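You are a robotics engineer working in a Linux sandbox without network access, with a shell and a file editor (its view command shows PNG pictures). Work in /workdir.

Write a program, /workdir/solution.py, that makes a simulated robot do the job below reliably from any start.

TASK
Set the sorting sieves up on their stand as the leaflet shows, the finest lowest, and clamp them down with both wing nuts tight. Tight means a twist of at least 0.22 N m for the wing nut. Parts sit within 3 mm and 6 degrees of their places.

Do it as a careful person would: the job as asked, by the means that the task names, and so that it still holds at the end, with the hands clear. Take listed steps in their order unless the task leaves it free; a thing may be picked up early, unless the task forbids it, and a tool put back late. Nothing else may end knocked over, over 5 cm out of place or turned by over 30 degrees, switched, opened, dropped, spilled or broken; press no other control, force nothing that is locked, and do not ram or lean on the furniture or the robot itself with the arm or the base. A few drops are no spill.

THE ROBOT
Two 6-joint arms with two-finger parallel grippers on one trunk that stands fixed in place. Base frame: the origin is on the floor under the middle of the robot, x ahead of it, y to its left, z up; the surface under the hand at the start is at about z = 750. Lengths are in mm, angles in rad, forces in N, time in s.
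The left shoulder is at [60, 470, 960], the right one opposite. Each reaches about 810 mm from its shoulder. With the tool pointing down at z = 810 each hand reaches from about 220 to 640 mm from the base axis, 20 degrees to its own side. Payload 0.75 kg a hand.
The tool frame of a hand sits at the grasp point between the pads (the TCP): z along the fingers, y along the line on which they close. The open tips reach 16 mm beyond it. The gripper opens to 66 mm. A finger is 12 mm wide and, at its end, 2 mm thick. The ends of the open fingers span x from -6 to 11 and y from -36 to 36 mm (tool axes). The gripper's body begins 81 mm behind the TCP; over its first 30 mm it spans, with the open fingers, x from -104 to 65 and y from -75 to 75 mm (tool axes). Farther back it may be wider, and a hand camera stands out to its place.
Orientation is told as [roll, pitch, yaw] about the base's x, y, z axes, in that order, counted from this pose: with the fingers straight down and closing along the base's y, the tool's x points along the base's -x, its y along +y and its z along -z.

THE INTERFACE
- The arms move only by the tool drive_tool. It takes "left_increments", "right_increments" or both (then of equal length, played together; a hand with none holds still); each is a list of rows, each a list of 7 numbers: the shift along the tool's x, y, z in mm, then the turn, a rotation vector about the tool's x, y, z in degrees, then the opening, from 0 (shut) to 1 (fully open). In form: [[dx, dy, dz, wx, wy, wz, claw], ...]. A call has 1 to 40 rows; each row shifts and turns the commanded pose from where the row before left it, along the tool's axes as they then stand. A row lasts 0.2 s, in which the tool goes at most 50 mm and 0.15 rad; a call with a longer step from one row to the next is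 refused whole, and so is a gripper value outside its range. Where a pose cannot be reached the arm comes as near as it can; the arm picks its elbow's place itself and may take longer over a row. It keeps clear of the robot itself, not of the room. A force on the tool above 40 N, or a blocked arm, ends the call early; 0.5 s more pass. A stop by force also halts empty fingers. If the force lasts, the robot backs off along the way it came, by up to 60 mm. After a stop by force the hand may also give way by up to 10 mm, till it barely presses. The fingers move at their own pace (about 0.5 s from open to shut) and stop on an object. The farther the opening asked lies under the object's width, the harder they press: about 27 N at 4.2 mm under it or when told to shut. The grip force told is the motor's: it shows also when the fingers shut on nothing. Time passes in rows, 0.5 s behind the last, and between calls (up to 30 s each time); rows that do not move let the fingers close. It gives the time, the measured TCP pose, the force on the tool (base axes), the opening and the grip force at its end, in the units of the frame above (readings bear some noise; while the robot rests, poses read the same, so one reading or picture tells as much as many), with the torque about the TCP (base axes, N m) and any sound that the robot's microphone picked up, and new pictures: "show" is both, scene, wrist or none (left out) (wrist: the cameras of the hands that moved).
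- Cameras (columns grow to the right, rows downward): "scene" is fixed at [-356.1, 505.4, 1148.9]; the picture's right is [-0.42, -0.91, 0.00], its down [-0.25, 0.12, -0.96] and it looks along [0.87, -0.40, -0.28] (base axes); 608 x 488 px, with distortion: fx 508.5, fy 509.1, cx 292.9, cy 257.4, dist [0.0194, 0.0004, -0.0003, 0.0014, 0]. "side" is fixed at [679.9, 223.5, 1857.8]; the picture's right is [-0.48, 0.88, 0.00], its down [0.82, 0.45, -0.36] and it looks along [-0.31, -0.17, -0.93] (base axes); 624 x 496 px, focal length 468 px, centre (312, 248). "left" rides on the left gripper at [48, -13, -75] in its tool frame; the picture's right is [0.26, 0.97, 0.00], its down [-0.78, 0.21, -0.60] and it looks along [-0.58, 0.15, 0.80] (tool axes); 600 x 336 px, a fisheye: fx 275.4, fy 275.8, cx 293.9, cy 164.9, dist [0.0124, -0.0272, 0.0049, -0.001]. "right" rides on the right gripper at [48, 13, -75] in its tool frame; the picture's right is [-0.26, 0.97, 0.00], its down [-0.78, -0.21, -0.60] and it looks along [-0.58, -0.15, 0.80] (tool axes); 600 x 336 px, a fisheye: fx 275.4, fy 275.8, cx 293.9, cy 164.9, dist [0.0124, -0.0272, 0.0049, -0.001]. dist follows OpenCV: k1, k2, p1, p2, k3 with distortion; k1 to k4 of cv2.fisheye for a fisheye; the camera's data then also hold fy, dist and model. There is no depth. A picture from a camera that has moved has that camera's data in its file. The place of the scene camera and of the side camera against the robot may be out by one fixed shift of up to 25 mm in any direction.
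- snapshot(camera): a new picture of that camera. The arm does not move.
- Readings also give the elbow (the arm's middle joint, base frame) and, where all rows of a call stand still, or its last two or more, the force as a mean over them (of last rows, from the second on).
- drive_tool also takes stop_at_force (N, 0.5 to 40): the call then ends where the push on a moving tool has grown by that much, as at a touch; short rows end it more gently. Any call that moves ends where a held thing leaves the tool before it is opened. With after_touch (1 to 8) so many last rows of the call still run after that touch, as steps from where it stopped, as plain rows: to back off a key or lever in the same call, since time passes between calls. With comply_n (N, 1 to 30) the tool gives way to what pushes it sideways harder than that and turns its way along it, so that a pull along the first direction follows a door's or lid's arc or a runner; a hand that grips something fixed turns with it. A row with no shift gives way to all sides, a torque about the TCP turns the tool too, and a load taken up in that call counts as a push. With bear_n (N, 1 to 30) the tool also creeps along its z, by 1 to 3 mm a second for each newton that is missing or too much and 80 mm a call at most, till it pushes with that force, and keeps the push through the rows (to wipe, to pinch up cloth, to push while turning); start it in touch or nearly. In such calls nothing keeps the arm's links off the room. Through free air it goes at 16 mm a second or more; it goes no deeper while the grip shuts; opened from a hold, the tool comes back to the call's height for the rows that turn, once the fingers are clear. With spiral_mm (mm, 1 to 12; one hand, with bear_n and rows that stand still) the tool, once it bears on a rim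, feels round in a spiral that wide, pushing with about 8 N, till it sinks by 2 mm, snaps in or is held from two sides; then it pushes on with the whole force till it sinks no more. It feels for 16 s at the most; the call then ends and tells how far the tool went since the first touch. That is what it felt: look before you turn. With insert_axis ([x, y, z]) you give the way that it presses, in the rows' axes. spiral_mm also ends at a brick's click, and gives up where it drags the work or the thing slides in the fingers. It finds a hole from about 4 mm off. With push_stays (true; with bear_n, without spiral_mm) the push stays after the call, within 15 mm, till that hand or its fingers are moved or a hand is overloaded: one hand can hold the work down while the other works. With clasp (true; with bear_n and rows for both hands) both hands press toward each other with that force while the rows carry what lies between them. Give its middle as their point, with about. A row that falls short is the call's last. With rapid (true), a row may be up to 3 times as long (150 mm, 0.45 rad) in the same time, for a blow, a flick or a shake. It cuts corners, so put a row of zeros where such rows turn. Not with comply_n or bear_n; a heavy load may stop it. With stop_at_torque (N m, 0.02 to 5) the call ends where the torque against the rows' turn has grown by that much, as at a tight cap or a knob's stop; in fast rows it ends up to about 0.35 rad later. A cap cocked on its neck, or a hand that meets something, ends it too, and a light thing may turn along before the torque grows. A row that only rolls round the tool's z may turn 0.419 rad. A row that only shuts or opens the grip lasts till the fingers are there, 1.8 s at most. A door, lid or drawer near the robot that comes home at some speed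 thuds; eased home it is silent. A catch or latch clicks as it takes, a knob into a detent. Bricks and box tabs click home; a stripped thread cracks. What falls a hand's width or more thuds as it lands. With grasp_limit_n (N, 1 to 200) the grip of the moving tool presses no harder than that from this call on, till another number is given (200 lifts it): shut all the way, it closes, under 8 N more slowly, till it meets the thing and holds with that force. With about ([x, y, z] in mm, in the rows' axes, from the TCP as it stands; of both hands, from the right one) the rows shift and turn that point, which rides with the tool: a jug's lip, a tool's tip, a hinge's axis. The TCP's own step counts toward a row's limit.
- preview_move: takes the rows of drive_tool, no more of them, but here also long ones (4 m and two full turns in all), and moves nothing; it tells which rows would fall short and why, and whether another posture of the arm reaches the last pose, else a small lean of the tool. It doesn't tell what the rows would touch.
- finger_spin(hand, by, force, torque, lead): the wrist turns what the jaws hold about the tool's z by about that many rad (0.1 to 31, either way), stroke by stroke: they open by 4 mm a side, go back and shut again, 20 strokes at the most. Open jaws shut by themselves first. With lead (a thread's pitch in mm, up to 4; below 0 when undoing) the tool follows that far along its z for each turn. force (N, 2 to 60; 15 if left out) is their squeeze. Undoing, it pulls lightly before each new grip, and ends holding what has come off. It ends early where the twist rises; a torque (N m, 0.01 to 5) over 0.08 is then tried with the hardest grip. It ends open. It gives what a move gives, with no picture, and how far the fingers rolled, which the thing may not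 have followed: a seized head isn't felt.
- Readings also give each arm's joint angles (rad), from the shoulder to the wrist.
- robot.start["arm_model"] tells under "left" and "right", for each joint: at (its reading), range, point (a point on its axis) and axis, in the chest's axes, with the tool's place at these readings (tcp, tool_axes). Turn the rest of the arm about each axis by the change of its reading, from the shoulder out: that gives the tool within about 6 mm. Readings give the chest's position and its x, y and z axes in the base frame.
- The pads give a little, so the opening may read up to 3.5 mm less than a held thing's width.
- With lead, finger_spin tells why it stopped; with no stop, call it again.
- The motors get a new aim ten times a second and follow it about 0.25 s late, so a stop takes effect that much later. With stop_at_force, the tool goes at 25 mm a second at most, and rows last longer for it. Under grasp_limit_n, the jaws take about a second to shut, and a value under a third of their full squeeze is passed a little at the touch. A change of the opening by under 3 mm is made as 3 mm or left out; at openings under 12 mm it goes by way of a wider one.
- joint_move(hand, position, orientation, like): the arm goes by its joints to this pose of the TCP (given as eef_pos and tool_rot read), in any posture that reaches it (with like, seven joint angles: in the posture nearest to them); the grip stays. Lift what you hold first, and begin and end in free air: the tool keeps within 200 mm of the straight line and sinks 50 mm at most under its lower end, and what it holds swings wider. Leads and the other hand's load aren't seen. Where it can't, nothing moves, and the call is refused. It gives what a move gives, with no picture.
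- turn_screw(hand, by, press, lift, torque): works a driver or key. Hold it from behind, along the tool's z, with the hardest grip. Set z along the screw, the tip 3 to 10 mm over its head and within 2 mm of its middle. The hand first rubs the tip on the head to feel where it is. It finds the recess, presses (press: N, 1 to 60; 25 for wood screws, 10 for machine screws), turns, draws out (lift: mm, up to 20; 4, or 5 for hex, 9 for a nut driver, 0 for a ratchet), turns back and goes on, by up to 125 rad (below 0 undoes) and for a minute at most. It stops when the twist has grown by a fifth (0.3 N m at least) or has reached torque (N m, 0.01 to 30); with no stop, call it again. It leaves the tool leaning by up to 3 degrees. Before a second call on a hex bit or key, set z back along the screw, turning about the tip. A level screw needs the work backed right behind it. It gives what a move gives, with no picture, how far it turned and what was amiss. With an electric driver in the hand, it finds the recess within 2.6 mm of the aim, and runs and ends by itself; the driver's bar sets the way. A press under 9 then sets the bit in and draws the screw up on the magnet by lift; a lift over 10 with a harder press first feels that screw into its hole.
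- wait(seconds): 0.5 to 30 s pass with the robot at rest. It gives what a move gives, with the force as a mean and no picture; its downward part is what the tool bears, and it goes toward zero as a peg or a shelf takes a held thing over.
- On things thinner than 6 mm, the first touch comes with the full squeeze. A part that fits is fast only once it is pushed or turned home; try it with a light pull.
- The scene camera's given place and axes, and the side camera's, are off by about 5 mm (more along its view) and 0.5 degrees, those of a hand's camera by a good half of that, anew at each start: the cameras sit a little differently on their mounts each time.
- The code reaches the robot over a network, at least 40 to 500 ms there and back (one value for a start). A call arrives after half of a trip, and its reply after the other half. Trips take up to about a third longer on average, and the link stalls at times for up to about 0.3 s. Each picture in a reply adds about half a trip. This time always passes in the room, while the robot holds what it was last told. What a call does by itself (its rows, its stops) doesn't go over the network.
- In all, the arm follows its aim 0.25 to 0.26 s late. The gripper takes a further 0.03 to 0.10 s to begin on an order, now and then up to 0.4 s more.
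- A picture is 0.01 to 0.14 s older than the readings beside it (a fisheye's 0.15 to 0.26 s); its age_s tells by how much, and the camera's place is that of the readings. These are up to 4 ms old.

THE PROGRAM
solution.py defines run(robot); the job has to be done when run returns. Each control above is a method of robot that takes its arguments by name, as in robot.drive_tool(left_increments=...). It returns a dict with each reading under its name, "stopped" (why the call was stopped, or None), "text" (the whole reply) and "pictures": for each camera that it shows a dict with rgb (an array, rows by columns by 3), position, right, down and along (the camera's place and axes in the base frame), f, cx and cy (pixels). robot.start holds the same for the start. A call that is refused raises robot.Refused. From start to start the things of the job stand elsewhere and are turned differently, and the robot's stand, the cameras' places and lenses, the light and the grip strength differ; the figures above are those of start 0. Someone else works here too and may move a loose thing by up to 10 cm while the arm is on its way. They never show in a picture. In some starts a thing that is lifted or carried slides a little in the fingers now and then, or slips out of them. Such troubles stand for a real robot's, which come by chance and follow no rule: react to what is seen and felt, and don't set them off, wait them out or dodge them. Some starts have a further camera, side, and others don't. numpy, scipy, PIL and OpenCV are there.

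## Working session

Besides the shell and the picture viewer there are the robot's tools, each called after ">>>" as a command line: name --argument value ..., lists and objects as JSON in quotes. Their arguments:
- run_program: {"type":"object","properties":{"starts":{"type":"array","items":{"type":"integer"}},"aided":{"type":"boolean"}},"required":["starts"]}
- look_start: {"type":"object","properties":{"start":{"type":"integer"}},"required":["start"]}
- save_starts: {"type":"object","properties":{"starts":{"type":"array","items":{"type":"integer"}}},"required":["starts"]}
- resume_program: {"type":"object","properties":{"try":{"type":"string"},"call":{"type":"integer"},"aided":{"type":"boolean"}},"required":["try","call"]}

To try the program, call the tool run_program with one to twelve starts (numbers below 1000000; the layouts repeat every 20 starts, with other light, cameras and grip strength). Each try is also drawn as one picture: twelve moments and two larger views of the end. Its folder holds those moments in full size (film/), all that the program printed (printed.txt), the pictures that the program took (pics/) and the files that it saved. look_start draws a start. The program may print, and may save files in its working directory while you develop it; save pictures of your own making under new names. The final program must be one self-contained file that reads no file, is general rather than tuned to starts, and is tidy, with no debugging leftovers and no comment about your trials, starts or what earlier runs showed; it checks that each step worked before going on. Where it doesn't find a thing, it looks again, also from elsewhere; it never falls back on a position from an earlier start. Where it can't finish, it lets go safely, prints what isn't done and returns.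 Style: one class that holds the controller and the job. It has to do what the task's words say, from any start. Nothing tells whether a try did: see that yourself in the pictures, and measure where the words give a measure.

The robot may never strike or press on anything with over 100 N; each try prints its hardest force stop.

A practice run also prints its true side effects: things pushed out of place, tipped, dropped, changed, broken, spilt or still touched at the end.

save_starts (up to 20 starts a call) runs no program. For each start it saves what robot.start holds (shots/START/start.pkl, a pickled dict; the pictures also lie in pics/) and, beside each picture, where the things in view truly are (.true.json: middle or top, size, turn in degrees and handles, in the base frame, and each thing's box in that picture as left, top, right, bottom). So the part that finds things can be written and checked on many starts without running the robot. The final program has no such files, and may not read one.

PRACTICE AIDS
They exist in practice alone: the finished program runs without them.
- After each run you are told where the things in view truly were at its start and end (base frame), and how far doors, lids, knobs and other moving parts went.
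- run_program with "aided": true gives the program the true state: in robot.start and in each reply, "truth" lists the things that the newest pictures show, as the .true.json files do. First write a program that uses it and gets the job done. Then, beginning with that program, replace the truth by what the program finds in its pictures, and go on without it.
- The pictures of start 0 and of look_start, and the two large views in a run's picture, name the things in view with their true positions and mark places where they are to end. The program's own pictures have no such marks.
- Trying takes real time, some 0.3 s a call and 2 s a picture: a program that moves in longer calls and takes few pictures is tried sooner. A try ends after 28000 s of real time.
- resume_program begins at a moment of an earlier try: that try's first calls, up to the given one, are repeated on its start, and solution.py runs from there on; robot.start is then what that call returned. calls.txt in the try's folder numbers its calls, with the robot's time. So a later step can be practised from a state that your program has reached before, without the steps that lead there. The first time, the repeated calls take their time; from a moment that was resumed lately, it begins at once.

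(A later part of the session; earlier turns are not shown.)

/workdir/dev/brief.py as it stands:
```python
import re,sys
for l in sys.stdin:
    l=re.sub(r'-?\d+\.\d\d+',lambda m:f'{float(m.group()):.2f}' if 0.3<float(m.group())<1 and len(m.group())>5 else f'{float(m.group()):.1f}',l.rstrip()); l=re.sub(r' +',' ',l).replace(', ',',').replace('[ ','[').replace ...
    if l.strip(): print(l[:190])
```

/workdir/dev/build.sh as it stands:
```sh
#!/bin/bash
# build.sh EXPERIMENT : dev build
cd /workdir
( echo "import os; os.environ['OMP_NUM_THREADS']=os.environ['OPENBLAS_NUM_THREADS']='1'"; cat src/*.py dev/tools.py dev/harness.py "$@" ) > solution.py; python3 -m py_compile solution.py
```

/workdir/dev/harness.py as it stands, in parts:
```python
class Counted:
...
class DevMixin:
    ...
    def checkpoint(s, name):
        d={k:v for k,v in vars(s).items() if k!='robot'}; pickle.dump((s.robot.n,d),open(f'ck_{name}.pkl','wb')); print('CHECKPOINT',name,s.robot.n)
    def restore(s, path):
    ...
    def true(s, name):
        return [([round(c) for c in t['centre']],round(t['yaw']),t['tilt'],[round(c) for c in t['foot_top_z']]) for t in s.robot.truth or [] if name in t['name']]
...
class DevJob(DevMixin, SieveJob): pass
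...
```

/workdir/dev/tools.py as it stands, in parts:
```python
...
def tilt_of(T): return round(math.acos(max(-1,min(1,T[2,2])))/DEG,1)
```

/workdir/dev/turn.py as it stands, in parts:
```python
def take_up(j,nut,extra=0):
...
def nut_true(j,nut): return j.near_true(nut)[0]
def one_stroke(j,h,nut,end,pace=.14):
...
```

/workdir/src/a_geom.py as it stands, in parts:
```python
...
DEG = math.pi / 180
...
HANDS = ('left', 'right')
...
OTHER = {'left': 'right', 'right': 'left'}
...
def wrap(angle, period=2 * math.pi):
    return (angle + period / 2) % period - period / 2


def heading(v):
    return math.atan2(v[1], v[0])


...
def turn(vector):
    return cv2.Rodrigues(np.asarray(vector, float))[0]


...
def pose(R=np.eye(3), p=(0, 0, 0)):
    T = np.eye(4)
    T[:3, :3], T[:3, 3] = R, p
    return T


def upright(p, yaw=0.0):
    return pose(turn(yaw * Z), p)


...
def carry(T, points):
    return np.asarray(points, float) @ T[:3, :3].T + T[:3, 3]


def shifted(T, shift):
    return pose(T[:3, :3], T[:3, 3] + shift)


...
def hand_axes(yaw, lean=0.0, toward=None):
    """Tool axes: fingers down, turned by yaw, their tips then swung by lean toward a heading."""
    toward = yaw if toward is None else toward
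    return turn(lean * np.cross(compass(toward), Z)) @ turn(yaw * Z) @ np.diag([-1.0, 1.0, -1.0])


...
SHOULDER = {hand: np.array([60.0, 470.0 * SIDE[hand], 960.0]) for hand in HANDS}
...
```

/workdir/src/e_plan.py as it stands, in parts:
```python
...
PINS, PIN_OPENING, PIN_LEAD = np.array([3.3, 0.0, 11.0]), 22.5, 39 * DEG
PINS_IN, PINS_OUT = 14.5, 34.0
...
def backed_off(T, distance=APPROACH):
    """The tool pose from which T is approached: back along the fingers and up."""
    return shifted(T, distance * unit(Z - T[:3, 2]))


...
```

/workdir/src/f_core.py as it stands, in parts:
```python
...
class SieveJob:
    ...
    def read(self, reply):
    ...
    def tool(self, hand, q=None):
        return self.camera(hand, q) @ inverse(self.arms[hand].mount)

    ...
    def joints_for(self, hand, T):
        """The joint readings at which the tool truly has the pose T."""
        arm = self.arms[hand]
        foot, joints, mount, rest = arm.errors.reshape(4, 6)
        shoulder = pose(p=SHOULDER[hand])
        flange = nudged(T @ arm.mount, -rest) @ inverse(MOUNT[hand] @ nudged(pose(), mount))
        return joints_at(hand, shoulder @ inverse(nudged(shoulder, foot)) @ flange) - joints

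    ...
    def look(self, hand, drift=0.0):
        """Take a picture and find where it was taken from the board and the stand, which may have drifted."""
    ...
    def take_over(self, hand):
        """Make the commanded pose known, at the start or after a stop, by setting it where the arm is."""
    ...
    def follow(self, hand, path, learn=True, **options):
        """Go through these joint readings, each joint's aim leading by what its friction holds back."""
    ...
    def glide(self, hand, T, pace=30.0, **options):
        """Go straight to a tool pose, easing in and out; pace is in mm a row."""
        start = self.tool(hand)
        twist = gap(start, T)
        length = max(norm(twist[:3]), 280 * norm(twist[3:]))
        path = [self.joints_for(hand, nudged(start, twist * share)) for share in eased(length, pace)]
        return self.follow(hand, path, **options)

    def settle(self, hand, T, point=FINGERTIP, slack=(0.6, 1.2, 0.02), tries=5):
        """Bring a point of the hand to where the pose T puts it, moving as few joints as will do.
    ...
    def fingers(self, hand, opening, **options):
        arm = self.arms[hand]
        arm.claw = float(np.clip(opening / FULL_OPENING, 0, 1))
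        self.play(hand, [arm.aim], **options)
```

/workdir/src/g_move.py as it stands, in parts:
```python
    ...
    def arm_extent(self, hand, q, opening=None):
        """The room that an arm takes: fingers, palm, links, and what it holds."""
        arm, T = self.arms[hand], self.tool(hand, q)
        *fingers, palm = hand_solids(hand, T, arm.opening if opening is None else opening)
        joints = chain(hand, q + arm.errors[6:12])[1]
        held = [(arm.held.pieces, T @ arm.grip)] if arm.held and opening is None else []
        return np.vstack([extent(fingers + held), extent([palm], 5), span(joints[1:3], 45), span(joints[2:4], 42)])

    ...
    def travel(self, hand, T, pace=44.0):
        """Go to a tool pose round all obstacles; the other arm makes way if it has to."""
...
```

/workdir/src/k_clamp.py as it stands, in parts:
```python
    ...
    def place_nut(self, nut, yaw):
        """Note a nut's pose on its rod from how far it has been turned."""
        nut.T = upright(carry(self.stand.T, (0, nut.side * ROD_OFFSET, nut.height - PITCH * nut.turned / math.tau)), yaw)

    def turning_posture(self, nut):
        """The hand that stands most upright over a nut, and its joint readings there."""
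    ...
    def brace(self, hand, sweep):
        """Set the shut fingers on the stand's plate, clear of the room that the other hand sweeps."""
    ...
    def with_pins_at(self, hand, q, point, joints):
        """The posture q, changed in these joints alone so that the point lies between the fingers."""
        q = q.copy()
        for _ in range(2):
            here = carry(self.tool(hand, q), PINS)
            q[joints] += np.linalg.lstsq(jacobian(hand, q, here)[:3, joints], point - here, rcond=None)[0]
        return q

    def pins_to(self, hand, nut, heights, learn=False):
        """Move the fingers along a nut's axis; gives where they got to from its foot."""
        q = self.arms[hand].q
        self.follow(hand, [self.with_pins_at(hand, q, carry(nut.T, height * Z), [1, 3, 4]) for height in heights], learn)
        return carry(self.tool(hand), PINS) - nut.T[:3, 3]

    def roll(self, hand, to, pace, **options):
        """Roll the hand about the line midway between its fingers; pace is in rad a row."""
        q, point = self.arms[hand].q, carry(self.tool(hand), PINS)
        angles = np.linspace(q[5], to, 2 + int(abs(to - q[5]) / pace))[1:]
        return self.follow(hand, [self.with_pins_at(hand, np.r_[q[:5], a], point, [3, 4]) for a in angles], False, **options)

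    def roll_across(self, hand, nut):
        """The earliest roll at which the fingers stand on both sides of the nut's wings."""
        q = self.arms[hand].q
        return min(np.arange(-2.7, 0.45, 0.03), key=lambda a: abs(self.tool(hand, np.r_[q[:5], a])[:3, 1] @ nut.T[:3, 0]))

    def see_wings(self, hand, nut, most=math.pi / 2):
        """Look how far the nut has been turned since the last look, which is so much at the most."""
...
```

>>> resume_program --try "027_start19" --call 291 --aided true

```text
start 19: the program ran to its end; ended at 1010 s after 167 calls; force stops 0; side effects: sv base is still touched; picture: runs/028_start19/film.png
truly, at the start (base frame, mm): catch pan middle [480.0, -275.0, 776.0], turned -90.0 degrees; fine sieve middle [375.0, 125.0, 776.0], turned -65.0 degrees; medium sieve middle [335.0, -161.0, 776.0], turned 87.0 degrees; coarse sieve middle [480.0, 235.0, 776.0], turned -15.0 degrees; sieve lid middle [329.0, 253.0, 774.0], turned 100.0 degrees; clamp yoke middle [360.0, -20.0, 764.0], turned -90.0 degrees; wing nut middle [485.0, -160.0, 768.0], turned -90.0 degrees; wing nut middle [393.0, -245.0, 766.0], turned 58.0 degrees; sieve board middle [425.0, -20.0, 754.0], turned -90.0 degrees; sieve stand middle [475.0, -20.0, 838.0], turned -90.0 degrees; cord lock barrel middle [595.0, 61.0, 758.0], turned 119.0 degrees; cord lock plunger middle [583.0, 120.0, 754.0], turned 10.0 degrees; cord lock barrel middle [602.0, 87.0, 758.0], turned -33.0 degrees; cord lock plunger middle [584.0, 142.0, 754.0], turned -132.0 degrees; cord lock barrel middle [608.0, 45.0, 758.0], turned 121.0 degrees; cord lock barrel middle [616.0, 69.0, 758.0], turned 16.0 degrees
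truly, at the end (base frame, mm): catch pan middle [475.0, -18.0, 789.0], turned -49.0 degrees; fine sieve middle [475.0, -19.0, 817.0], turned 37.0 degrees; medium sieve middle [476.0, -19.0, 845.0], turned -79.0 degrees; coarse sieve middle [476.0, -19.0, 873.0], turned 13.0 degrees; sieve lid middle [475.0, -19.0, 899.0], turned -66.0 degrees; clamp yoke middle [476.0, -18.0, 899.0], turned -90.0 degrees; wing nut middle [475.0, 39.0, 914.0], turned -126.0 degrees; wing nut middle [475.0, -77.0, 914.0], turned 56.0 degrees; sieve board middle [425.0, -19.0, 754.0], turned -90.0 degrees; sieve stand middle [475.0, -19.0, 838.0], turned -90.0 degrees; cord lock plunger middle [585.0, 46.0, 754.0], turned -74.0 degrees; cord lock barrel middle [595.0, 61.0, 758.0], turned 119.0 degrees; cord lock plunger middle [586.0, 96.0, 754.0], turned 163.0 degrees; cord lock barrel middle [608.0, 45.0, 758.0], turned 121.0 degrees; cord lock plunger middle [583.0, 120.0, 754.0], turned 10.0 degrees; cord lock barrel middle [602.0, 87.0, 758.0], turned -33.0 degrees
```

```bash
cd /workdir; grep -v "look#" runs/028_start19/printed.txt | python3 dev/brief.py
```

```text
TURN left 19.0 [-0.8 0.7 0.9 -0.1 1.2 -0.0]
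 fingers (22.5,) 22.9 0.1
 fingers (0,) 0.0 25.3
CHECKPOINT up1 306
S t516 r0 -0.6 [0.4 -0.3 14.] [0. -1. 14.8] M-16 w22.4 lead42 exp144 got146 n0.4 0.8/116 err-0 909 [475.7 -19.6] ([475,-20,838],-90)
S t534 r0 -1.2 [-0. -0.8 13.3] [-0.1 -0.2 13.4] M-14 w22.4 lead41 exp128 got129 n0.8 0.8/117 err0 909 [475.6 -19.7] ([475,-20,838],-90)
S t559 r0 -2.1 [0.1 -0.2 13.6] [-0.6 -0.6 16.2] M-12 w22.4 lead40 exp228 got230 n1.4 0.7/115 err-0 908 [475.7 -19.8] ([475,-20,838],-90)
S t579 r0 -1.2 [-0. 0.1 14.7] [-0.8 -0.6 15.7] M-11 w22.4 lead39 exp129 got131 n1.8 0.7/117 err1 908 [475.6 -19.7] ([475,-20,838],-90)
S t602 r0 -2.1 [0.7 0.3 14.5] [-0. -0.6 15.] M-12 w22.3 lead41 exp228 got231 n2.4 0.7/116 err0 907 [475.5 -19.7] ([475,-20,838],-90)
S t622 r0 -1.2 [-0.9 0. 11.6] [-1.3 2.6 12.8] M-14 w22.6 lead39 exp128 got128 n2.8 0.7/117 err-0 907 [475.8 -19.6] ([475,-20,838],-90)
S t646 r0 -2.1 [1.3 0.2 16.7] [0.2 -0.2 15.8] M-15 w22.4 lead40 exp228 got231 n3.4 0.7/116 err0 906 [476.1 -19.7] ([475,-20,838],-90)
S t666 r0 -1.3 [0.2 -0.7 14.1] [-0.7 -0.4 15.5] M-13 w22.4 lead39 exp130 got128 n3.8 0.8/117 err0 906 [476.1 -19.7] ([475,-20,838],-90)
S t691 r0 -2.0 [0.5 0.2 14.2] [-0.4 -0.5 15.7] M-15 w22.3 lead40 exp226 got233 n4.4 0.9/117 err-1 905 [475.6 -19.7] ([475,-20,838],-90)
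S t710 r0 -1.3 [-0.6 0. 12.9] [-1. 1.9 13.4] M-14 w22.4 lead41 exp132 got128 n4.8 0.7/117 err0 905 [476.5 -19.8] ([476,-20,838],-90)
S t734 r0 -2.0 [0.4 -0.1 15.7] [-1.1 -2.4 16.6] M-13 w22.3 lead38 exp191 got197 n5.3 0.8/117 err0 904 [475.9 -19.6] ([476,-20,838],-90)
CHECKPOINT down1 372
TURN right 6.0 [0.8 0.8 0.7 0.0 1.5 -0.0]
 fingers (22.5,) 23.0 0.0
 fingers (0,) 0.0 24.6
CHECKPOINT up-1 391
S t794 r0 -2.2 [3.8 0.5 16.4] [5.4 -3.1 21.7] M-11 w22.1 lead-9 exp234 got181 n0.5 0.8/84 err-1 910 [475.3 -20.1] ([476,-20,838],-90)
S t819 r0 -2.0 [0.7 0.3 12.] [1.9 -0.8 12.9] M-15 w22.6 lead39 exp174 got178 n1.0 0.8/115 err-0 909 [475.9 -19.6] ([476,-20,838],-90)
S t844 r0 -2.2 [2.2 0. 15.8] [0.9 0.2 16.3] M-9 w22.2 lead44 exp233 got234 n1.7 0.7/115 err1 909 [475.2 -19.7] ([476,-19,838],-90)
S t864 r0 -1.2 [-0.6 0.1 10.2] [0.1 1.5 13.1] M-16 w22.3 lead39 exp125 got126 n2.0 0.8/115 err-1 908 [475.5 -19.5] ([475,-19,838],-90)
S t888 r0 -2.1 [0.5 0.2 14.3] [-0.3 -0.3 15.9] M-14 w22.3 lead37 exp231 got229 n2.7 0.7/115 err0 908 [475.2 -19.4] ([475,-19,838],-90)
S t908 r0 -1.2 [0.6 0.7 14.7] [0.5 -0.3 15.9] M-10 w22.4 lead38 exp126 got129 n3.0 0.8/115 err-0 907 [475.7 -19.] ([475,-19,838],-90)
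S t933 r0 -2.2 [1.4 0.1 15.4] [0.7 0.4 13.2] M-7 w22.2 lead46 exp235 got238 n3.7 0.8/116 err1 907 [475.1 -19.1] ([475,-19,838],-90)
S t951 r0 -1.2 [-0.4 0.6 12.] [-0.4 1.6 14.3] M-9 w22.1 lead40 exp124 got124 n4.0 0.8/115 err-0 906 [475.6 -18.8] ([475,-19,838],-90)
S t975 r0 -2.1 [-0.9 0.5 11.9] [-1.6 0.8 16.5] M-14 w22.2 lead42 exp229 got232 n4.7 0.8/116 err0 906 [475.1 -18.7] ([475,-19,838],-90)
S t996 r0 -1.2 [0.4 0.3 15.2] [-0.5 -0.3 16.7] M-9 w22.1 lead39 exp128 got128 n5.0 0.8/115 err-1 905 [475.4 -18.9] ([475,-19,838],-90)
S t1010 r0 -2.1 [0. 0.7 12.] [-0.9 0.3 13.4] M-15 w22.3 lead40 exp102 got104 n5.3 0.8/117 err0 905 [474.5 -18.9] ([475,-19,838],-90)
CHECKPOINT down-1 458
```

```bash
cd /workdir
cat >> dev/turn.py <<'E'
def creep(j,h,nut,top):
    a=j.arms[h]; q0=a.q.copy(); p=carry(j.tool(h),PINS); r=q0[5]+.7; out=[]; step=.15
    while r<2.85:
        st=j.follow(h,[j.with_pins_at(h,np.r_[q0[:5],r],p,[3,4])]*2,False); M=-a.moment@j.tool(h)[:3,2]; t=nut_true(j,nut)
        print(f'r{r:.2f} lag{(r-a.q[5])*1e3:.0f} nut{t[1]} lead{wrap(heading(j.tool(h)[:3,1])-t[1]*DEG,math.pi)/DEG:.0f} M{M*100:.0f} w{a.opening} g{j.reply[h+"_grasp_force"]}',(carry(j.tool(h),PINS)-nut.T[:3,3]).round(1),j.true('stand')[0][1],j.true('yoke')[0][2],j.reply.get('heard',''))
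        if M>top: return True
        r+=.2 if M<.19 else .08
E
cat > dev/e17.py <<'E'
def run(robot):
  try:
    j=DevJob(Counted(robot)); j.restore('/workdir/runs/028_start19/ck_down-1.pkl'); h='right'
    for s,top in ((-1,.5),(1,.5),(-1,1.3)):
        nut=j.nuts[s]
        if h is None: h=take_up(j,nut,12)
        j.checkpoint(f'{j.robot.n}')
        for k in range(4):
            one_stroke(j,h,nut,None); r0=j.arms[h].q[5]; done=creep(j,h,nut,top); exp=j.arms[h].q[5]-r0-51*DEG
            j.roll(h,j.arms[h].q[5]-.4,.1); j.pins_to(h,nut,np.linspace(PINS_IN+4,PINS_OUT,4))
            j.roll(h,j.roll_across(h,Record(T=nut.T@upright((0,0,0),-exp))),.4); j.see_wings(h,nut,exp+25*DEG); print('n',round(nut.turned/DEG))
            if done: break
        h=None
  except Exception: traceback.print_exc(file=sys.stdout)
  print(' '*3000)
E
dev/build.sh dev/turn.py dev/e17.py
```

```text
(no output)
```

>>> resume_program --try "028_start19" --call 458 --aided true

```text
start 19: the program ran to its end; ended at 1132 s after 87 calls; force stops 0; side effects: none; picture: runs/029_start19/film.png
truly, at the start (base frame, mm): catch pan middle [480.0, -275.0, 776.0], turned -90.0 degrees; fine sieve middle [375.0, 125.0, 776.0], turned -65.0 degrees; medium sieve middle [335.0, -161.0, 776.0], turned 87.0 degrees; coarse sieve middle [480.0, 235.0, 776.0], turned -15.0 degrees; sieve lid middle [329.0, 253.0, 774.0], turned 100.0 degrees; clamp yoke middle [360.0, -20.0, 764.0], turned -90.0 degrees; wing nut middle [485.0, -160.0, 768.0], turned -90.0 degrees; wing nut middle [393.0, -245.0, 766.0], turned 58.0 degrees; sieve board middle [425.0, -20.0, 754.0], turned -90.0 degrees; sieve stand middle [475.0, -20.0, 838.0], turned -90.0 degrees; cord lock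 barrel middle [595.0, 61.0, 758.0], turned 119.0 degrees; cord lock plunger middle [583.0, 120.0, 754.0], turned 10.0 degrees; cord lock barrel middle [602.0, 87.0, 758.0], turned -33.0 degrees; cord lock plunger middle [584.0, 142.0, 754.0], turned -132.0 degrees; cord lock barrel middle [608.0, 45.0, 758.0], turned 121.0 degrees; cord lock barrel middle [616.0, 69.0, 758.0], turned 16.0 degrees
truly, at the end (base frame, mm): catch pan middle [474.0, -18.0, 789.0], turned -49.0 degrees; fine sieve middle [475.0, -19.0, 817.0], turned 37.0 degrees; medium sieve middle [475.0, -19.0, 845.0], turned -79.0 degrees; coarse sieve middle [475.0, -19.0, 873.0], turned 13.0 degrees; sieve lid middle [475.0, -19.0, 899.0], turned -65.0 degrees; clamp yoke middle [475.0, -18.0, 899.0], turned -90.0 degrees; wing nut middle [475.0, 40.0, 914.0], turned -124.0 degrees; wing nut middle [474.0, -76.0, 913.0], turned -112.0 degrees; sieve board middle [425.0, -19.0, 754.0], turned -90.0 degrees; sieve stand middle [475.0, -18.0, 838.0], turned -90.0 degrees; cord lock plunger middle [585.0, 46.0, 754.0], turned -74.0 degrees; cord lock barrel middle [595.0, 61.0, 758.0], turned 119.0 degrees; cord lock barrel middle [608.0, 45.0, 758.0], turned 121.0 degrees; cord lock barrel middle [602.0, 87.0, 758.0], turned -33.0 degrees; cord lock plunger middle [598.0, 112.0, 754.0], turned 68.0 degrees; cord lock barrel middle [616.0, 69.0, 758.0], turned 16.0 degrees
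```

```bash
cd /workdir; grep -v "look#" runs/029_start19/printed.txt | python3 dev/brief.py
```

```text
CHECKPOINT 458 458
in [0.2 1.5 13.]
r0.4 lag-6 nut56 lead53 M13 w22.1 g0.0 [-2.1 -0.4 14.6] -90 0
r0.6 lag-4 nut56 lead41 M9 w22.2 g0.8 [1.5 2. 12.5] -90 0
r0.8 lag-4 nut43 lead43 M8 w22.2 g0.0 [-2.2 -1.2 13.3] -90 0
r1.0 lag2 nut32 lead43 M16 w22.3 g0.6 [-1.3 0.1 13.2] -90 0
r1.2 lag-2 nut20 lead43 M14 w22.1 g0.6 [-0.4 0.7 8.7] -90 0
r1.4 lag2 nut9 lead43 M8 w22.1 g0.1 [-1. 0.7 13.7] -90 0
r1.6 lag-2 nut-3 lead43 M11 w22.1 g0.4 [-3.7 1.1 7.1] -90 0
r1.8 lag-2 nut-13 lead42 M16 w22.1 g0.0 [-0.1 1. 22.4] -90 0
r2.0 lag-0 nut-19 lead36 M12 w22.3 g0.6 [0.8 1.2 22.] -90 0
r2.2 lag-2 nut-28 lead34 M17 w22.2 g0.5 [0.7 0.7 22.] -90 0
r2.4 lag-4 nut-40 lead34 M13 w22.2 g0.7 [1. 0.8 21.8] -90 0
r2.6 lag-3 nut-52 lead35 M14 w22.2 g0.0 [1.3 1.1 21.7] -90 0
r2.8 lag1 nut-63 lead34 M14 w22.2 g0.2 [1.4 1. 21.7] -90 0
n 2029
in [0.2 0.1 14.9]
r-0.5 lag-1 nut-63 lead42 M10 w22.1 g0.1 [0.8 -0.1 15.] -90 0
r-0.3 lag-1 nut-73 lead40 M10 w22.1 g0.3 [-0.1 -0.6 18.] -90 0
r-0.1 lag1 nut-84 lead40 M13 w22.3 g0.5 [-0. -0.3 14.8] -90 0
r0.1 lag-1 nut-96 lead40 M18 w22.3 g1.4 [-0.4 -0.3 13.3] -90 0
r0.3 lag1 nut-107 lead40 M15 w22.3 g0.9 [-0.6 -0.4 13.6] -90 0
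r0.5 lag3 nut-118 lead39 M14 w22.1 g0.2 [-0. -0.2 15.7] -90 0
r0.7 lag1 nut-129 lead39 M15 w22.2 g0.8 [0.1 -0.1 17.] -90 0
r0.9 lag-2 nut-139 lead37 M15 w22.3 g1.0 [-0.2 -0.7 18.9] -90 0
r1.1 lag-1 nut-153 lead40 M12 w22.1 g0.0 [0.2 0.6 13.9] -90 0
r1.3 lag2 nut-164 lead40 M16 w22.2 g0.6 [0.9 0.7 14.] -90 0
r1.5 lag-1 nut-175 lead39 M15 w22.4 g1.2 [-1. 0.4 15.4] -90 0
r1.7 lag-0 nut175 lead38 M15 w22.2 g0.8 [-1. 0.1 16.6] -90 0
r1.9 lag3 nut164 lead37 M18 w22.3 g0.6 [0.9 -0.2 17.8] -90 0
r2.1 lag5 nut150 lead40 M10 w22.4 g1.3 [2. -0.7 12.6] -90 0
r2.3 lag2 nut139 lead40 M7 w22.1 g0.1 [-0.3 1.1 23.1] -90 0
r2.5 lag-1 nut132 lead35 M15 w22.4 g0.3 [0.2 1.4 22.2] -90 0
r2.7 lag1 nut122 lead34 M9 w22.4 g1.5 [0.3 1.2 22.3] -90 0
n 2204
in [-0.4 0.6 12.5]
r-0.8 lag-4 nut122 lead52 M9 w22.1 g0.1 [0.3 0.7 13.9] -90 0
r-0.6 lag-2 nut122 lead41 M16 w22.1 g0.0 [-0.4 -0.1 14.7] -90 0
r-0.4 lag-3 nut114 lead37 M17 w22.3 g0.6 [0.2 0.4 16.5] -90 0
r-0.2 lag-1 nut100 lead40 M17 w22.3 g0.7 [-0.4 0.6 13.1] -90 0
r0.0 lag-3 nut91 lead37 M12 w22.3 g0.4 [0.6 1.1 17.1] -90 0
r0.2 lag-2 nut77 lead40 M17 w22.4 g1.1 [0.3 1. 12.6] -90 0
r0.4 lag-3 nut66 lead39 M9 w22.1 g0.6 [0.4 0.3 15.8] -90 0
r0.6 lag-9 nut54 lead39 M2 w22.1 g0.0 [0.8 0.4 21.2] -90 0
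r0.8 lag2 nut43 lead40 M19 w22.3 g0.6 [0.5 0.3 15.] -90 0
r0.9 lag-6 nut38 lead40 M9 w22.2 g0.0 [0.4 0.1 15.4] -90 0
r1.1 lag1 nut27 lead39 M13 w22.2 g0.3 [0.3 -0.2 15.1] -90 0
r1.3 lag-0 nut18 lead37 M17 w22.4 g0.7 [0.2 -0.4 19.2] -90 0
r1.5 lag-1 nut6 lead37 M17 w22.4 g1.1 [0.7 -0.2 17.] -90 0
r1.7 lag3 nut-7 lead39 M13 w22.3 g0.8 [0.7 0.3 13.7] -90 0
r1.9 lag-2 nut-18 lead39 M6 w22.1 g0.0 [-0.5 0. 19.2] -90 0
r2.1 lag4 nut-30 lead40 M11 w22.2 g0.5 [-1.2 0.9 15.4] -90 0
r2.3 lag1 nut-40 lead38 M16 w22.4 g0.7 [-1. 0.9 14.8] -90 0
r2.5 lag-1 nut-52 lead38 M13 w22.6 g1.0 [-0.8 0.9 14.7] -90 0
r2.7 lag5 nut-62 lead37 M21 w22.7 g1.7 [-0.3 1.1 14.7] -90 0
r2.8 lag5 nut-67 lead38 M21 w22.8 g2.0 [-0.3 1.2 14.6] -90 0
n 2394
in [-0.3 0.3 14.4]
r-0.5 lag-2 nut-67 lead46 M12 w22.1 g0.0 [-0.4 -0.3 17.6] -90 0
r-0.3 lag-4 nut-68 lead35 M22 w22.7 g2.1 [0.1 0.3 18.7] -90 0
r-0.2 lag5 nut-73 lead36 M20 w23.3 g4.3 [-0. 0.5 15.3] -90 0
r-0.1 lag8 nut-77 lead36 M26 w23.3 g3.8 [0. 0.6 15.4] -90 0
r-0.1 lag9 nut-81 lead35 M29 w23.4 g4.5 [-0. 0.4 15.5] -90 0
r0.0 lag9 nut-86 lead35 M33 w23.5 g5.2 [-0.2 0.2 15.4] -90 0
r0.1 lag12 nut-90 lead35 M36 w23.6 g5.1 [-0.4 0.1 15.5] -90 0
r0.2 lag15 nut-94 lead35 M40 w23.8 g5.4 [-0.1 0.3 15.6] -90 0
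r0.3 lag5 nut-99 lead35 M44 w23.9 g5.7 [-0.1 0.4 15.6] -90 0
r0.3 lag8 nut-103 lead34 M48 w24.1 g6.5 [-0.5 -0.1 16.2] -90 0
r0.4 lag7 nut-108 lead34 M45 w24.2 g7.5 [-0.3 0. 16.5] -90 0
r0.5 lag12 nut-112 lead34 M55 w24.4 g8.1 [-0.5 -0.1 16.6] -90 0
n 2439
TURN left 12.0 [-0.8 0.8 0.7 -0.1 1.4 -0.0]
Traceback (most recent call last):
 File "solution.py",line 1545,in run
 if h is None: h=take_up(j,nut,12)
 ~~~~~~~^^^^^^^^^^
 File "solution.py",line 1515,in take_up
 for k in HANDS: j.glide(k,backed_off(j.tool(k),25),learn=False)
 ~~~~~~~^^^^^^^^^^^^^^^^^^^^^^^^^^^^^^^^^^^^^^^^
 File "solution.py",line 983,in glide
 return self.follow(hand,path,**options)
 ~~~~~~~~~~~^^^^^^^^^^^^^^^^^^^^^^^
 File "solution.py",line 1462,in follow
 arm=s.arms[hand]; q0,aim0,t0=arm.q,joints_at(hand,arm.aim),s.reply['t']; r=super().follow(hand,path,*a,**k)
 ~~~~~~~~~~~~~~^^^^^^^^^^^^^^^^^^
 File "solution.py",line 961,in follow
 raise Setback(f'the {hand} arm does not reach that far')
<run_path>.Setback: the right arm does not reach that far
```

```bash
cd /workdir
cat >> dev/turn.py <<'E'
def creep(j,h,nut,top):
    a=j.arms[h]; step=1.0
    while a.q[5]+step<2.9:
        st=j.roll(h,a.q[5]+step,.1); M=-a.moment@j.tool(h)[:3,2]; t=nut_true(j,nut)
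        print(f'nut{t[1]} lead{wrap(heading(j.tool(h)[:3,1])-t[1]*DEG,math.pi)/DEG:.0f} M{M*100:.0f} w{a.opening} g{j.reply[h+"_grasp_force"]}',(carry(j.tool(h),PINS)-nut.T[:3,3]).round(),j.true('stand')[0][1],j.true('yoke')[0][2],j.reply.get('heard',''))
        if M>top or 'heard' in j.reply or abs(j.true('stand')[0][1]+90)>8: return True
        step=.45 if M<.19 else .15
def take_up(j,nut,extra=0,brace=None):
    j.place_nut(nut,heading(nut.T[:3,0])); h,q=j.turning_posture(nut); o=OTHER[h]; a=j.arms[h]
    if extra:
        R=hand_axes(heading(nut.T[:3,3]-SHOULDER[h]),extra*DEG); q=j.joints_for(h,pose(R,carry(nut.T,PINS_OUT*Z)-R@PINS))
    print('TURN',h,180-tilt_of(j.tool(h,q)),q)
    for k in HANDS:
        if j.tool(k)[2,3]<850: j.glide(k,backed_off(j.tool(k)),learn=False)
    a.claw=PIN_OPENING/66; j.travel(h,shifted(j.tool(h,q),8*Z)); j.look(h,1); j.fingers(h,PIN_OPENING,grasp_limit_n=200)
    j.brace(o,np.vstack([j.arm_extent(h,np.r_[q[:5],r],PIN_OPENING) for r in np.arange(-2.8,2.9,.4)]))
    T=j.tool(h,q); T=shifted(T,carry(nut.T,PINS_OUT*Z)-carry(T,PINS)); j.settle(h,T); j.roll(h,j.roll_across(h,nut),.4); j.see_wings(h,nut)
    return h
E
cat > dev/e17.py <<'E'
def run(robot):
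  try:
    j=DevJob(Counted(robot)); j.restore('/workdir/runs/028_start19/ck_down-1.pkl'); j.robot.n=545; j.read(robot.start)
    for k in HANDS: j.take_over(k)
    n=j.nuts[-1]; n.turned=2439*DEG; j.place_nut(n,-112*DEG)
    for s,top in ((1,.5),(-1,1.4)):
        nut=j.nuts[s]; h=take_up(j,nut,12); j.checkpoint(f'{j.robot.n}')
        for k in range(5):
            one_stroke(j,h,nut,None); r0=j.arms[h].q[5]; done=creep(j,h,nut,top); exp=j.arms[h].q[5]-r0-51*DEG
            j.roll(h,j.arms[h].q[5]-.4,.1); j.pins_to(h,nut,np.linspace(PINS_IN+4,PINS_OUT,4))
            j.roll(h,j.roll_across(h,Record(T=nut.T@upright((0,0,0),-exp))),.4); j.see_wings(h,nut,exp+25*DEG); print('n',round(nut.turned/DEG))
            if done: break
  except Exception: traceback.print_exc(file=sys.stdout)
  print(' '*3000)
E
dev/build.sh dev/turn.py dev/e17.py
```

```text
(no output)
```

>>> resume_program --try "029_start19" --call 545 --aided true

```text
start 19: the program ran to its end; ended at 1261 s after 85 calls; force stops 0; side effects: sv nut1 is still touched; picture: runs/030_start19/film.png
truly, at the start (base frame, mm): catch pan middle [480.0, -275.0, 776.0], turned -90.0 degrees; fine sieve middle [375.0, 125.0, 776.0], turned -65.0 degrees; medium sieve middle [335.0, -161.0, 776.0], turned 87.0 degrees; coarse sieve middle [480.0, 235.0, 776.0], turned -15.0 degrees; sieve lid middle [329.0, 253.0, 774.0], turned 100.0 degrees; clamp yoke middle [360.0, -20.0, 764.0], turned -90.0 degrees; wing nut middle [485.0, -160.0, 768.0], turned -90.0 degrees; wing nut middle [393.0, -245.0, 766.0], turned 58.0 degrees; sieve board middle [425.0, -20.0, 754.0], turned -90.0 degrees; sieve stand middle [475.0, -20.0, 838.0], turned -90.0 degrees; cord lock barrel middle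 [595.0, 61.0, 758.0], turned 119.0 degrees; cord lock plunger middle [583.0, 120.0, 754.0], turned 10.0 degrees; cord lock barrel middle [602.0, 87.0, 758.0], turned -33.0 degrees; cord lock plunger middle [584.0, 142.0, 754.0], turned -132.0 degrees; cord lock barrel middle [608.0, 45.0, 758.0], turned 121.0 degrees; cord lock barrel middle [616.0, 69.0, 758.0], turned 16.0 degrees
truly, at the end (base frame, mm): catch pan middle [474.0, -18.0, 789.0], turned -49.0 degrees; fine sieve middle [475.0, -19.0, 817.0], turned 37.0 degrees; medium sieve middle [475.0, -19.0, 845.0], turned -79.0 degrees; coarse sieve middle [475.0, -19.0, 873.0], turned 13.0 degrees; sieve lid middle [475.0, -19.0, 899.0], turned -66.0 degrees; clamp yoke middle [475.0, -18.0, 899.0], turned -91.0 degrees; wing nut middle [475.0, 40.0, 913.0], turned 7.0 degrees; wing nut middle [474.0, -76.0, 913.0], turned -113.0 degrees; sieve board middle [425.0, -19.0, 754.0], turned -90.0 degrees; sieve stand middle [475.0, -18.0, 838.0], turned -91.0 degrees; cord lock barrel middle [595.0, 61.0, 758.0], turned 119.0 degrees; cord lock plunger middle [586.0, 96.0, 754.0], turned 163.0 degrees; cord lock barrel middle [608.0, 45.0, 758.0], turned 121.0 degrees; cord lock plunger middle [583.0, 120.0, 754.0], turned 10.0 degrees; cord lock barrel middle [602.0, 87.0, 758.0], turned -33.0 degrees; cord lock plunger middle [598.0, 112.0, 754.0], turned 68.0 degrees
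```

```bash
cd /workdir; grep -v "look#" runs/030_start19/printed.txt | python3 dev/brief.py
```

```text
TURN left 12.0 [-0.8 0.8 0.7 -0.1 1.4 -0.0]
 fingers (22.5,) 23.0 0.0
 fingers (0,) 0.0 24.8
CHECKPOINT 565 565
in [2.1 -0.3 14.6]
nut-128 lead34 M17 w23.8 g2.1 [1. -3. 17.] -90 0
nut-153 lead34 M21 w23.8 g2.5 [-0. -2. 17.] -90 0
nut-162 lead35 M23 w23.8 g2.6 [-0. -2. 16.] -90 0
nut-171 lead36 M22 w23.8 g2.3 [0. -1. 16.] -90 0
nut-179 lead35 M22 w23.9 g2.3 [-0. -1. 16.] -90 0
nut173 lead35 M25 w23.9 g3.8 [-0. -1. 16.] -90 0
nut165 lead35 M26 w23.9 g3.1 [-1. -0. 16.] -90 0
nut157 lead35 M25 w24.0 g3.1 [-1. 0. 16.] -90 0
nut149 lead34 M24 w23.9 g2.8 [-1. 0. 16.] -90 0
nut141 lead34 M27 w24.0 g3.4 [-1. 1. 17.] -90 0
nut133 lead34 M28 w24.0 g3.6 [-1. 1. 17.] -90 0
nut125 lead34 M26 w24.0 g3.7 [-1. 2. 17.] -90 0
nut117 lead33 M26 w24.1 g3.3 [-0. 2. 17.] -90 0
nut109 lead33 M27 w24.1 g3.7 [0. 2. 17.] -90 0
nut101 lead33 M34 w24.1 g3.9 [0. 2. 17.] -90 0
nut93 lead33 M35 w24.1 g3.8 [1. 2. 17.] -90 0
nut85 lead33 M32 w24.1 g3.5 [1. 2. 17.] -90 0
nut77 lead33 M36 w24.2 g4.0 [2. 2. 17.] -90 0
nut68 lead33 M34 w24.2 g4.6 [2. 3. 17.] -90 0
nut60 lead33 M34 w24.2 g3.9 [3. 3. 17.] -90 0
nut52 lead33 M43 w24.2 g4.4 [3. 3. 17.] -90 0
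nut49 lead27 M11 w23.0 g0.4 [6. 4. 18.] -90 0
n 2096
in [1.4 -0.5 13.2]
nut38 lead35 M45 w24.7 g5.4 [-0. -2. 14.] -90 0
nut30 lead35 M40 w24.8 g5.8 [-0. -1. 14.] -90 0
nut22 lead35 M46 w24.8 g6.8 [-1. -1. 14.] -91 0
nut15 lead34 M44 w25.0 g6.7 [-1. -1. 14.] -91 0
nut7 lead34 M56 w25.1 g6.7 [-1. -1. 15.] -91 0
n 2138
TURN right 12.0 [0.8 0.7 1.0 0.0 1.3 -0.0]
 fingers (22.5,) 23.0 0.1
 fingers (0,) 0.0 24.1
CHECKPOINT 621 621
in [-0.3 0.3 11.9]
nut-112 lead34 M49 w25.2 g8.2 [-1. -2. 13.] -91 0
nut-113 lead27 M33 w26.2 g11.2 [-3. -3. 13.] -91 0
nut-113 lead20 M39 w27.0 g14.2 [-5. -2. 13.] -91 0
nut-113 lead11 M14 w23.8 g3.8 [-8. -4. 13.] -91 0
Traceback (most recent call last):
 File "solution.py",line 1566,in run
 one_stroke(j,h,nut,None); r0=j.arms[h].q[5]; done=creep(j,h,nut,top); exp=j.arms[h].q[5]-r0-51*DEG
 ~~~~~^^^^^^^^^^^^^
 File "solution.py",line 1543,in creep
 st=j.roll(h,a.q[5]+step,.1); M=-a.moment@j.tool(h)[:3,2]; t=nut_true(j,nut)
 File "solution.py",line 1371,in roll
 return self.follow(hand,[self.with_pins_at(hand,np.r_[q[:5],a],point,[3,4]) for a in angles],False,**options)
 ~~~~~~~~~~~^^^^^^^^^^^^^^^^^^^^^^^^^^^^^^^^^^^^^^^^^^^^^^^^^^^^^^^^^^^^^^^^^^^^^^^^^^^^^^^^^^^^^^^^^^^^^^^^^^^
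 File "solution.py",line 1462,in follow
 arm=s.arms[hand]; q0,aim0,t0=arm.q,joints_at(hand,arm.aim),s.reply['t']; r=super().follow(hand,path,*a,**k)
 ~~~~~~~~~~~~~~^^^^^^^^^^^^^^^^^^
 File "solution.py",line 968,in follow
 stopped = self.play(hand,aims,**options)
 File "solution.py",line 953,in play
 raise Setback(f'the {hand} arm was stopped: {stopped}')
<run_path>.Setback: the right arm was stopped: stopped in row 4 (right hand): the held thing left the tool; the commanded pose is now the measured one
```

```bash
cd /workdir
grep -v "look#" runs/024_start19/printed.txt | python3 dev/brief.py | cut -c1-120 | awk 'NR%3==0' | head -20
cat > dev/e18.py <<'E'
def run(robot):
  try:
    j=DevJob(Counted(robot)); j.restore('/workdir/runs/028_start19/ck_down-1.pkl'); nut=j.nuts[-1]; h='right'
    for k in range(4):
        left=6.2*math.tau-nut.turned
        if left<.2: break
        one_stroke(j,h,nut,min((2.8,1.9)[k%2],j.roll_across(h,nut)+math.pi/2-PIN_LEAD+left)); print(j.true('yoke'))
    for s,top in ((1,.36),(-1,.5),(1,.5)):
        nut=j.nuts[s]; h=take_up(j,nut,12); j.checkpoint(f'{j.robot.n}')
        for k in range(5):
            if nut.turned<5.7*math.tau: one_stroke(j,h,nut,min(2.8,j.roll_across(h,nut)+math.pi/2-PIN_LEAD+5.8*math.tau-nut.turned)); continue
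            one_stroke(j,h,nut,None); r0=j.arms[h].q[5]; done=creep(j,h,nut,top); exp=j.arms[h].q[5]-r0-51*DEG
            j.roll(h,j.arms[h].q[5]-.4,.1,stop_at_torque=3); j.pins_to(h,nut,np.linspace(PINS_IN+4,PINS_OUT,4))
            j.roll(h,j.roll_across(h,Record(T=nut.T@upright((0,0,0),-exp))),.4); j.see_wings(h,nut,exp+25*DEG); print('n',round(nut.turned/DEG))
            if done: break
  except Exception: traceback.print_exc(file=sys.stdout)
  print(' '*3000)
E
dev/build.sh dev/turn.py dev/e18.py
```

```text
CHECKPOINT in 336
38 (153,0,[903,922]) [-0.7 -0.9 13.3] M 0.1 lag 0.0 21.4 ([472,-23,838],-91) (3,[892,909])
16 (153,0,[903,922]) [2.1 0. 12.9] M 0.1 lag 0.1 21.4 ([472,-23,838],-91) (3,[892,909])
-1 (140,0,[903,922]) [1.9 0.5 13.4] M 0.1 lag 0.1 21.6 ([472,-23,838],-91) (3,[892,909])
-18 (124,0,[903,922]) [2.2 -0.5 13.7] M 0.1 lag 0.1 21.7 ([472,-23,838],-91) (3,[892,909])
-35 (105,0,[903,922]) [1.9 -0.8 13.6] M 0.1 lag 0.1 21.5 ([472,-23,838],-91) (3,[892,909])
-53 (89,0,[903,922]) [1.4 -0.6 13.5] M 0.1 lag 0.1 21.8 ([472,-23,838],-91) (3,[892,910])
-70 (70,0,[903,922]) [0.9 -1.1 11.2] M 0.1 lag 0.1 21.8 ([472,-23,838],-91) (3,[892,910])
-88 (54,0,[903,922]) [0.1 -0.9 11.9] M 0.2 lag 0.0 22.0 ([472,-23,838],-91) (4,[892,911])
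-105 (38,0,[903,922]) [-0.4 -1. 13.4] M 0.2 lag 0.1 22.1 ([472,-23,838],-91) (4,[891,911])
-122 (19,0,[903,922]) [-0.4 -0.2 12.8] M 0.2 lag 0.1 21.7 ([472,-24,838],-91) (4,[891,911])
```

>>> resume_program --try "028_start19" --call 458 --aided true

```text
start 19: the program ran to its end; ended at 1230 s after 107 calls; force stops 0; side effects: sv base is still touched; picture: runs/031_start19/film.png
truly, at the start (base frame, mm): catch pan middle [480.0, -275.0, 776.0], turned -90.0 degrees; fine sieve middle [375.0, 125.0, 776.0], turned -65.0 degrees; medium sieve middle [335.0, -161.0, 776.0], turned 87.0 degrees; coarse sieve middle [480.0, 235.0, 776.0], turned -15.0 degrees; sieve lid middle [329.0, 253.0, 774.0], turned 100.0 degrees; clamp yoke middle [360.0, -20.0, 764.0], turned -90.0 degrees; wing nut middle [485.0, -160.0, 768.0], turned -90.0 degrees; wing nut middle [393.0, -245.0, 766.0], turned 58.0 degrees; sieve board middle [425.0, -20.0, 754.0], turned -90.0 degrees; sieve stand middle [475.0, -20.0, 838.0], turned -90.0 degrees; cord lock barrel middle [595.0, 61.0, 758.0], turned 119.0 degrees; cord lock plunger middle [583.0, 120.0, 754.0], turned 10.0 degrees; cord lock barrel middle [602.0, 87.0, 758.0], turned -33.0 degrees; cord lock plunger middle [584.0, 142.0, 754.0], turned -132.0 degrees; cord lock barrel middle [608.0, 45.0, 758.0], turned 121.0 degrees; cord lock barrel middle [616.0, 69.0, 758.0], turned 16.0 degrees
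truly, at the end (base frame, mm): catch pan middle [474.0, -19.0, 789.0], turned -49.0 degrees; fine sieve middle [475.0, -19.0, 817.0], turned 37.0 degrees; medium sieve middle [475.0, -19.0, 845.0], turned -79.0 degrees; coarse sieve middle [475.0, -19.0, 873.0], turned 13.0 degrees; sieve lid middle [474.0, -19.0, 899.0], turned -65.0 degrees; clamp yoke middle [475.0, -18.0, 899.0], turned -90.0 degrees; wing nut middle [475.0, 39.0, 913.0], turned -63.0 degrees; sieve board middle [425.0, -19.0, 754.0], turned -90.0 degrees; sieve stand middle [475.0, -19.0, 838.0], turned -90.0 degrees; cord lock plunger middle [585.0, 46.0, 754.0], turned -74.0 degrees; cord lock plunger middle [577.0, 62.0, 754.0], turned -98.0 degrees; cord lock barrel middle [595.0, 61.0, 758.0], turned 119.0 degrees; cord lock plunger middle [585.0, 75.0, 754.0], turned -100.0 degrees; cord lock barrel middle [608.0, 45.0, 758.0], turned 121.0 degrees; cord lock plunger middle [586.0, 96.0, 754.0], turned 163.0 degrees; cord lock barrel middle [602.0, 87.0, 758.0], turned -33.0 degrees
```

```bash
cd /workdir; grep -v -E "look#|fingers" runs/031_start19/printed.txt | python3 dev/brief.py
```

```text
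S t1028 r0 -0.3 [0.7 0.4 14.2] [0.9 -0.3 13.6] M-12 w22.3 lead38 exp128 got128 n5.7 0.8/116 err0 905 [474.6 -18.6] ([475,-19,838],-90)
[([475,-18,899],-90,0,[894,904])]
S t1048 r0 -1.2 [0.7 0.1 14.9] [0.7 -1.4 13.9] M-16 w22.2 lead40 exp125 got127 n6.0 0.8/115 err0 904 [475. -18.9] ([475,-19,838],-90)
[([475,-18,899],-90,0,[894,904])]
S t1063 r0 -2.2 [1. 0.6 14.] [0.2 -0. 18.4] M-12 w22.2 lead37 exp70 got69 n6.2 0.8/116 err-0 904 [474.8 -18.7] ([475,-19,838],-90)
[([475,-18,899],-90,0,[894,904])]
TURN left 12.0 [-0.8 0.8 0.7 -0.1 1.4 -0.0]
CHECKPOINT 490 490
S t1115 r0 -1.8 [-0.3 -0.3 13.] [-0.3 2.2 16.1] M-14 w22.4 lead38 exp177 got176 n5.8 0.8/117 err-0 904 [474.6 -18.7] ([475,-19,838],-90)
in [0.8 -0.1 15.6]
nut50 lead38 M14 w22.6 g1.2 [-0. -1. 15.] -90 0
nut24 lead39 M16 w22.4 g1.5 [-0. -1. 16.] -90 0
nut-1 lead38 M13 w22.4 g0.2 [-1. -0. 17.] -90 0
nut-25 lead37 M18 w22.7 g1.2 [-2. -0. 16.] -90 0
nut-49 lead36 M31 w23.2 g3.1 [-2. 1. 15.] -90 0
nut-56 lead35 M33 w23.4 g4.1 [-2. 2. 15.] -90 0
nut-63 lead34 M44 w23.8 g5.1 [-1. 2. 16.] -90 0
n 2208
TURN right 12.0 [0.8 0.7 1.0 0.0 1.3 -0.0]
CHECKPOINT 523 523
in [1.6 1.3 16.4]
nut90 lead36 M17 w23.4 g1.7 [1. 2. 17.] -90 0
nut65 lead35 M17 w23.5 g1.3 [1. 1. 17.] -90 0
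nut41 lead34 M30 w23.6 g2.1 [2. 1. 17.] -90 0
nut33 lead34 M26 w23.8 g2.5 [2. 0. 17.] -90 0
nut25 lead33 M33 w23.9 g2.6 [2. 0. 17.] -90 0
nut16 lead34 M31 w24.0 g3.0 [3. -0. 17.] -90 0
nut8 lead34 M31 w24.1 g3.6 [2. -0. 17.] -90 0
nut1 lead33 M37 w24.2 g4.3 [2. -1. 17.] -90 0
nut-7 lead33 M41 w24.4 g4.7 [3. -1. 17.] -90 0
nut-15 lead33 M46 w24.6 g5.6 [2. -2. 17.] -90 0
nut-22 lead32 M53 w25.0 g6.2 [2. -2. 17.] -90 0
n 2349
TURN left 12.0 [-0.8 0.8 0.7 -0.1 1.4 -0.0]
CHECKPOINT 558 558
in [0.2 -0. 14.6]
nut-63 lead34 M61 w24.8 g6.2 [1. 2. 14.] -90 0
n 2208
```

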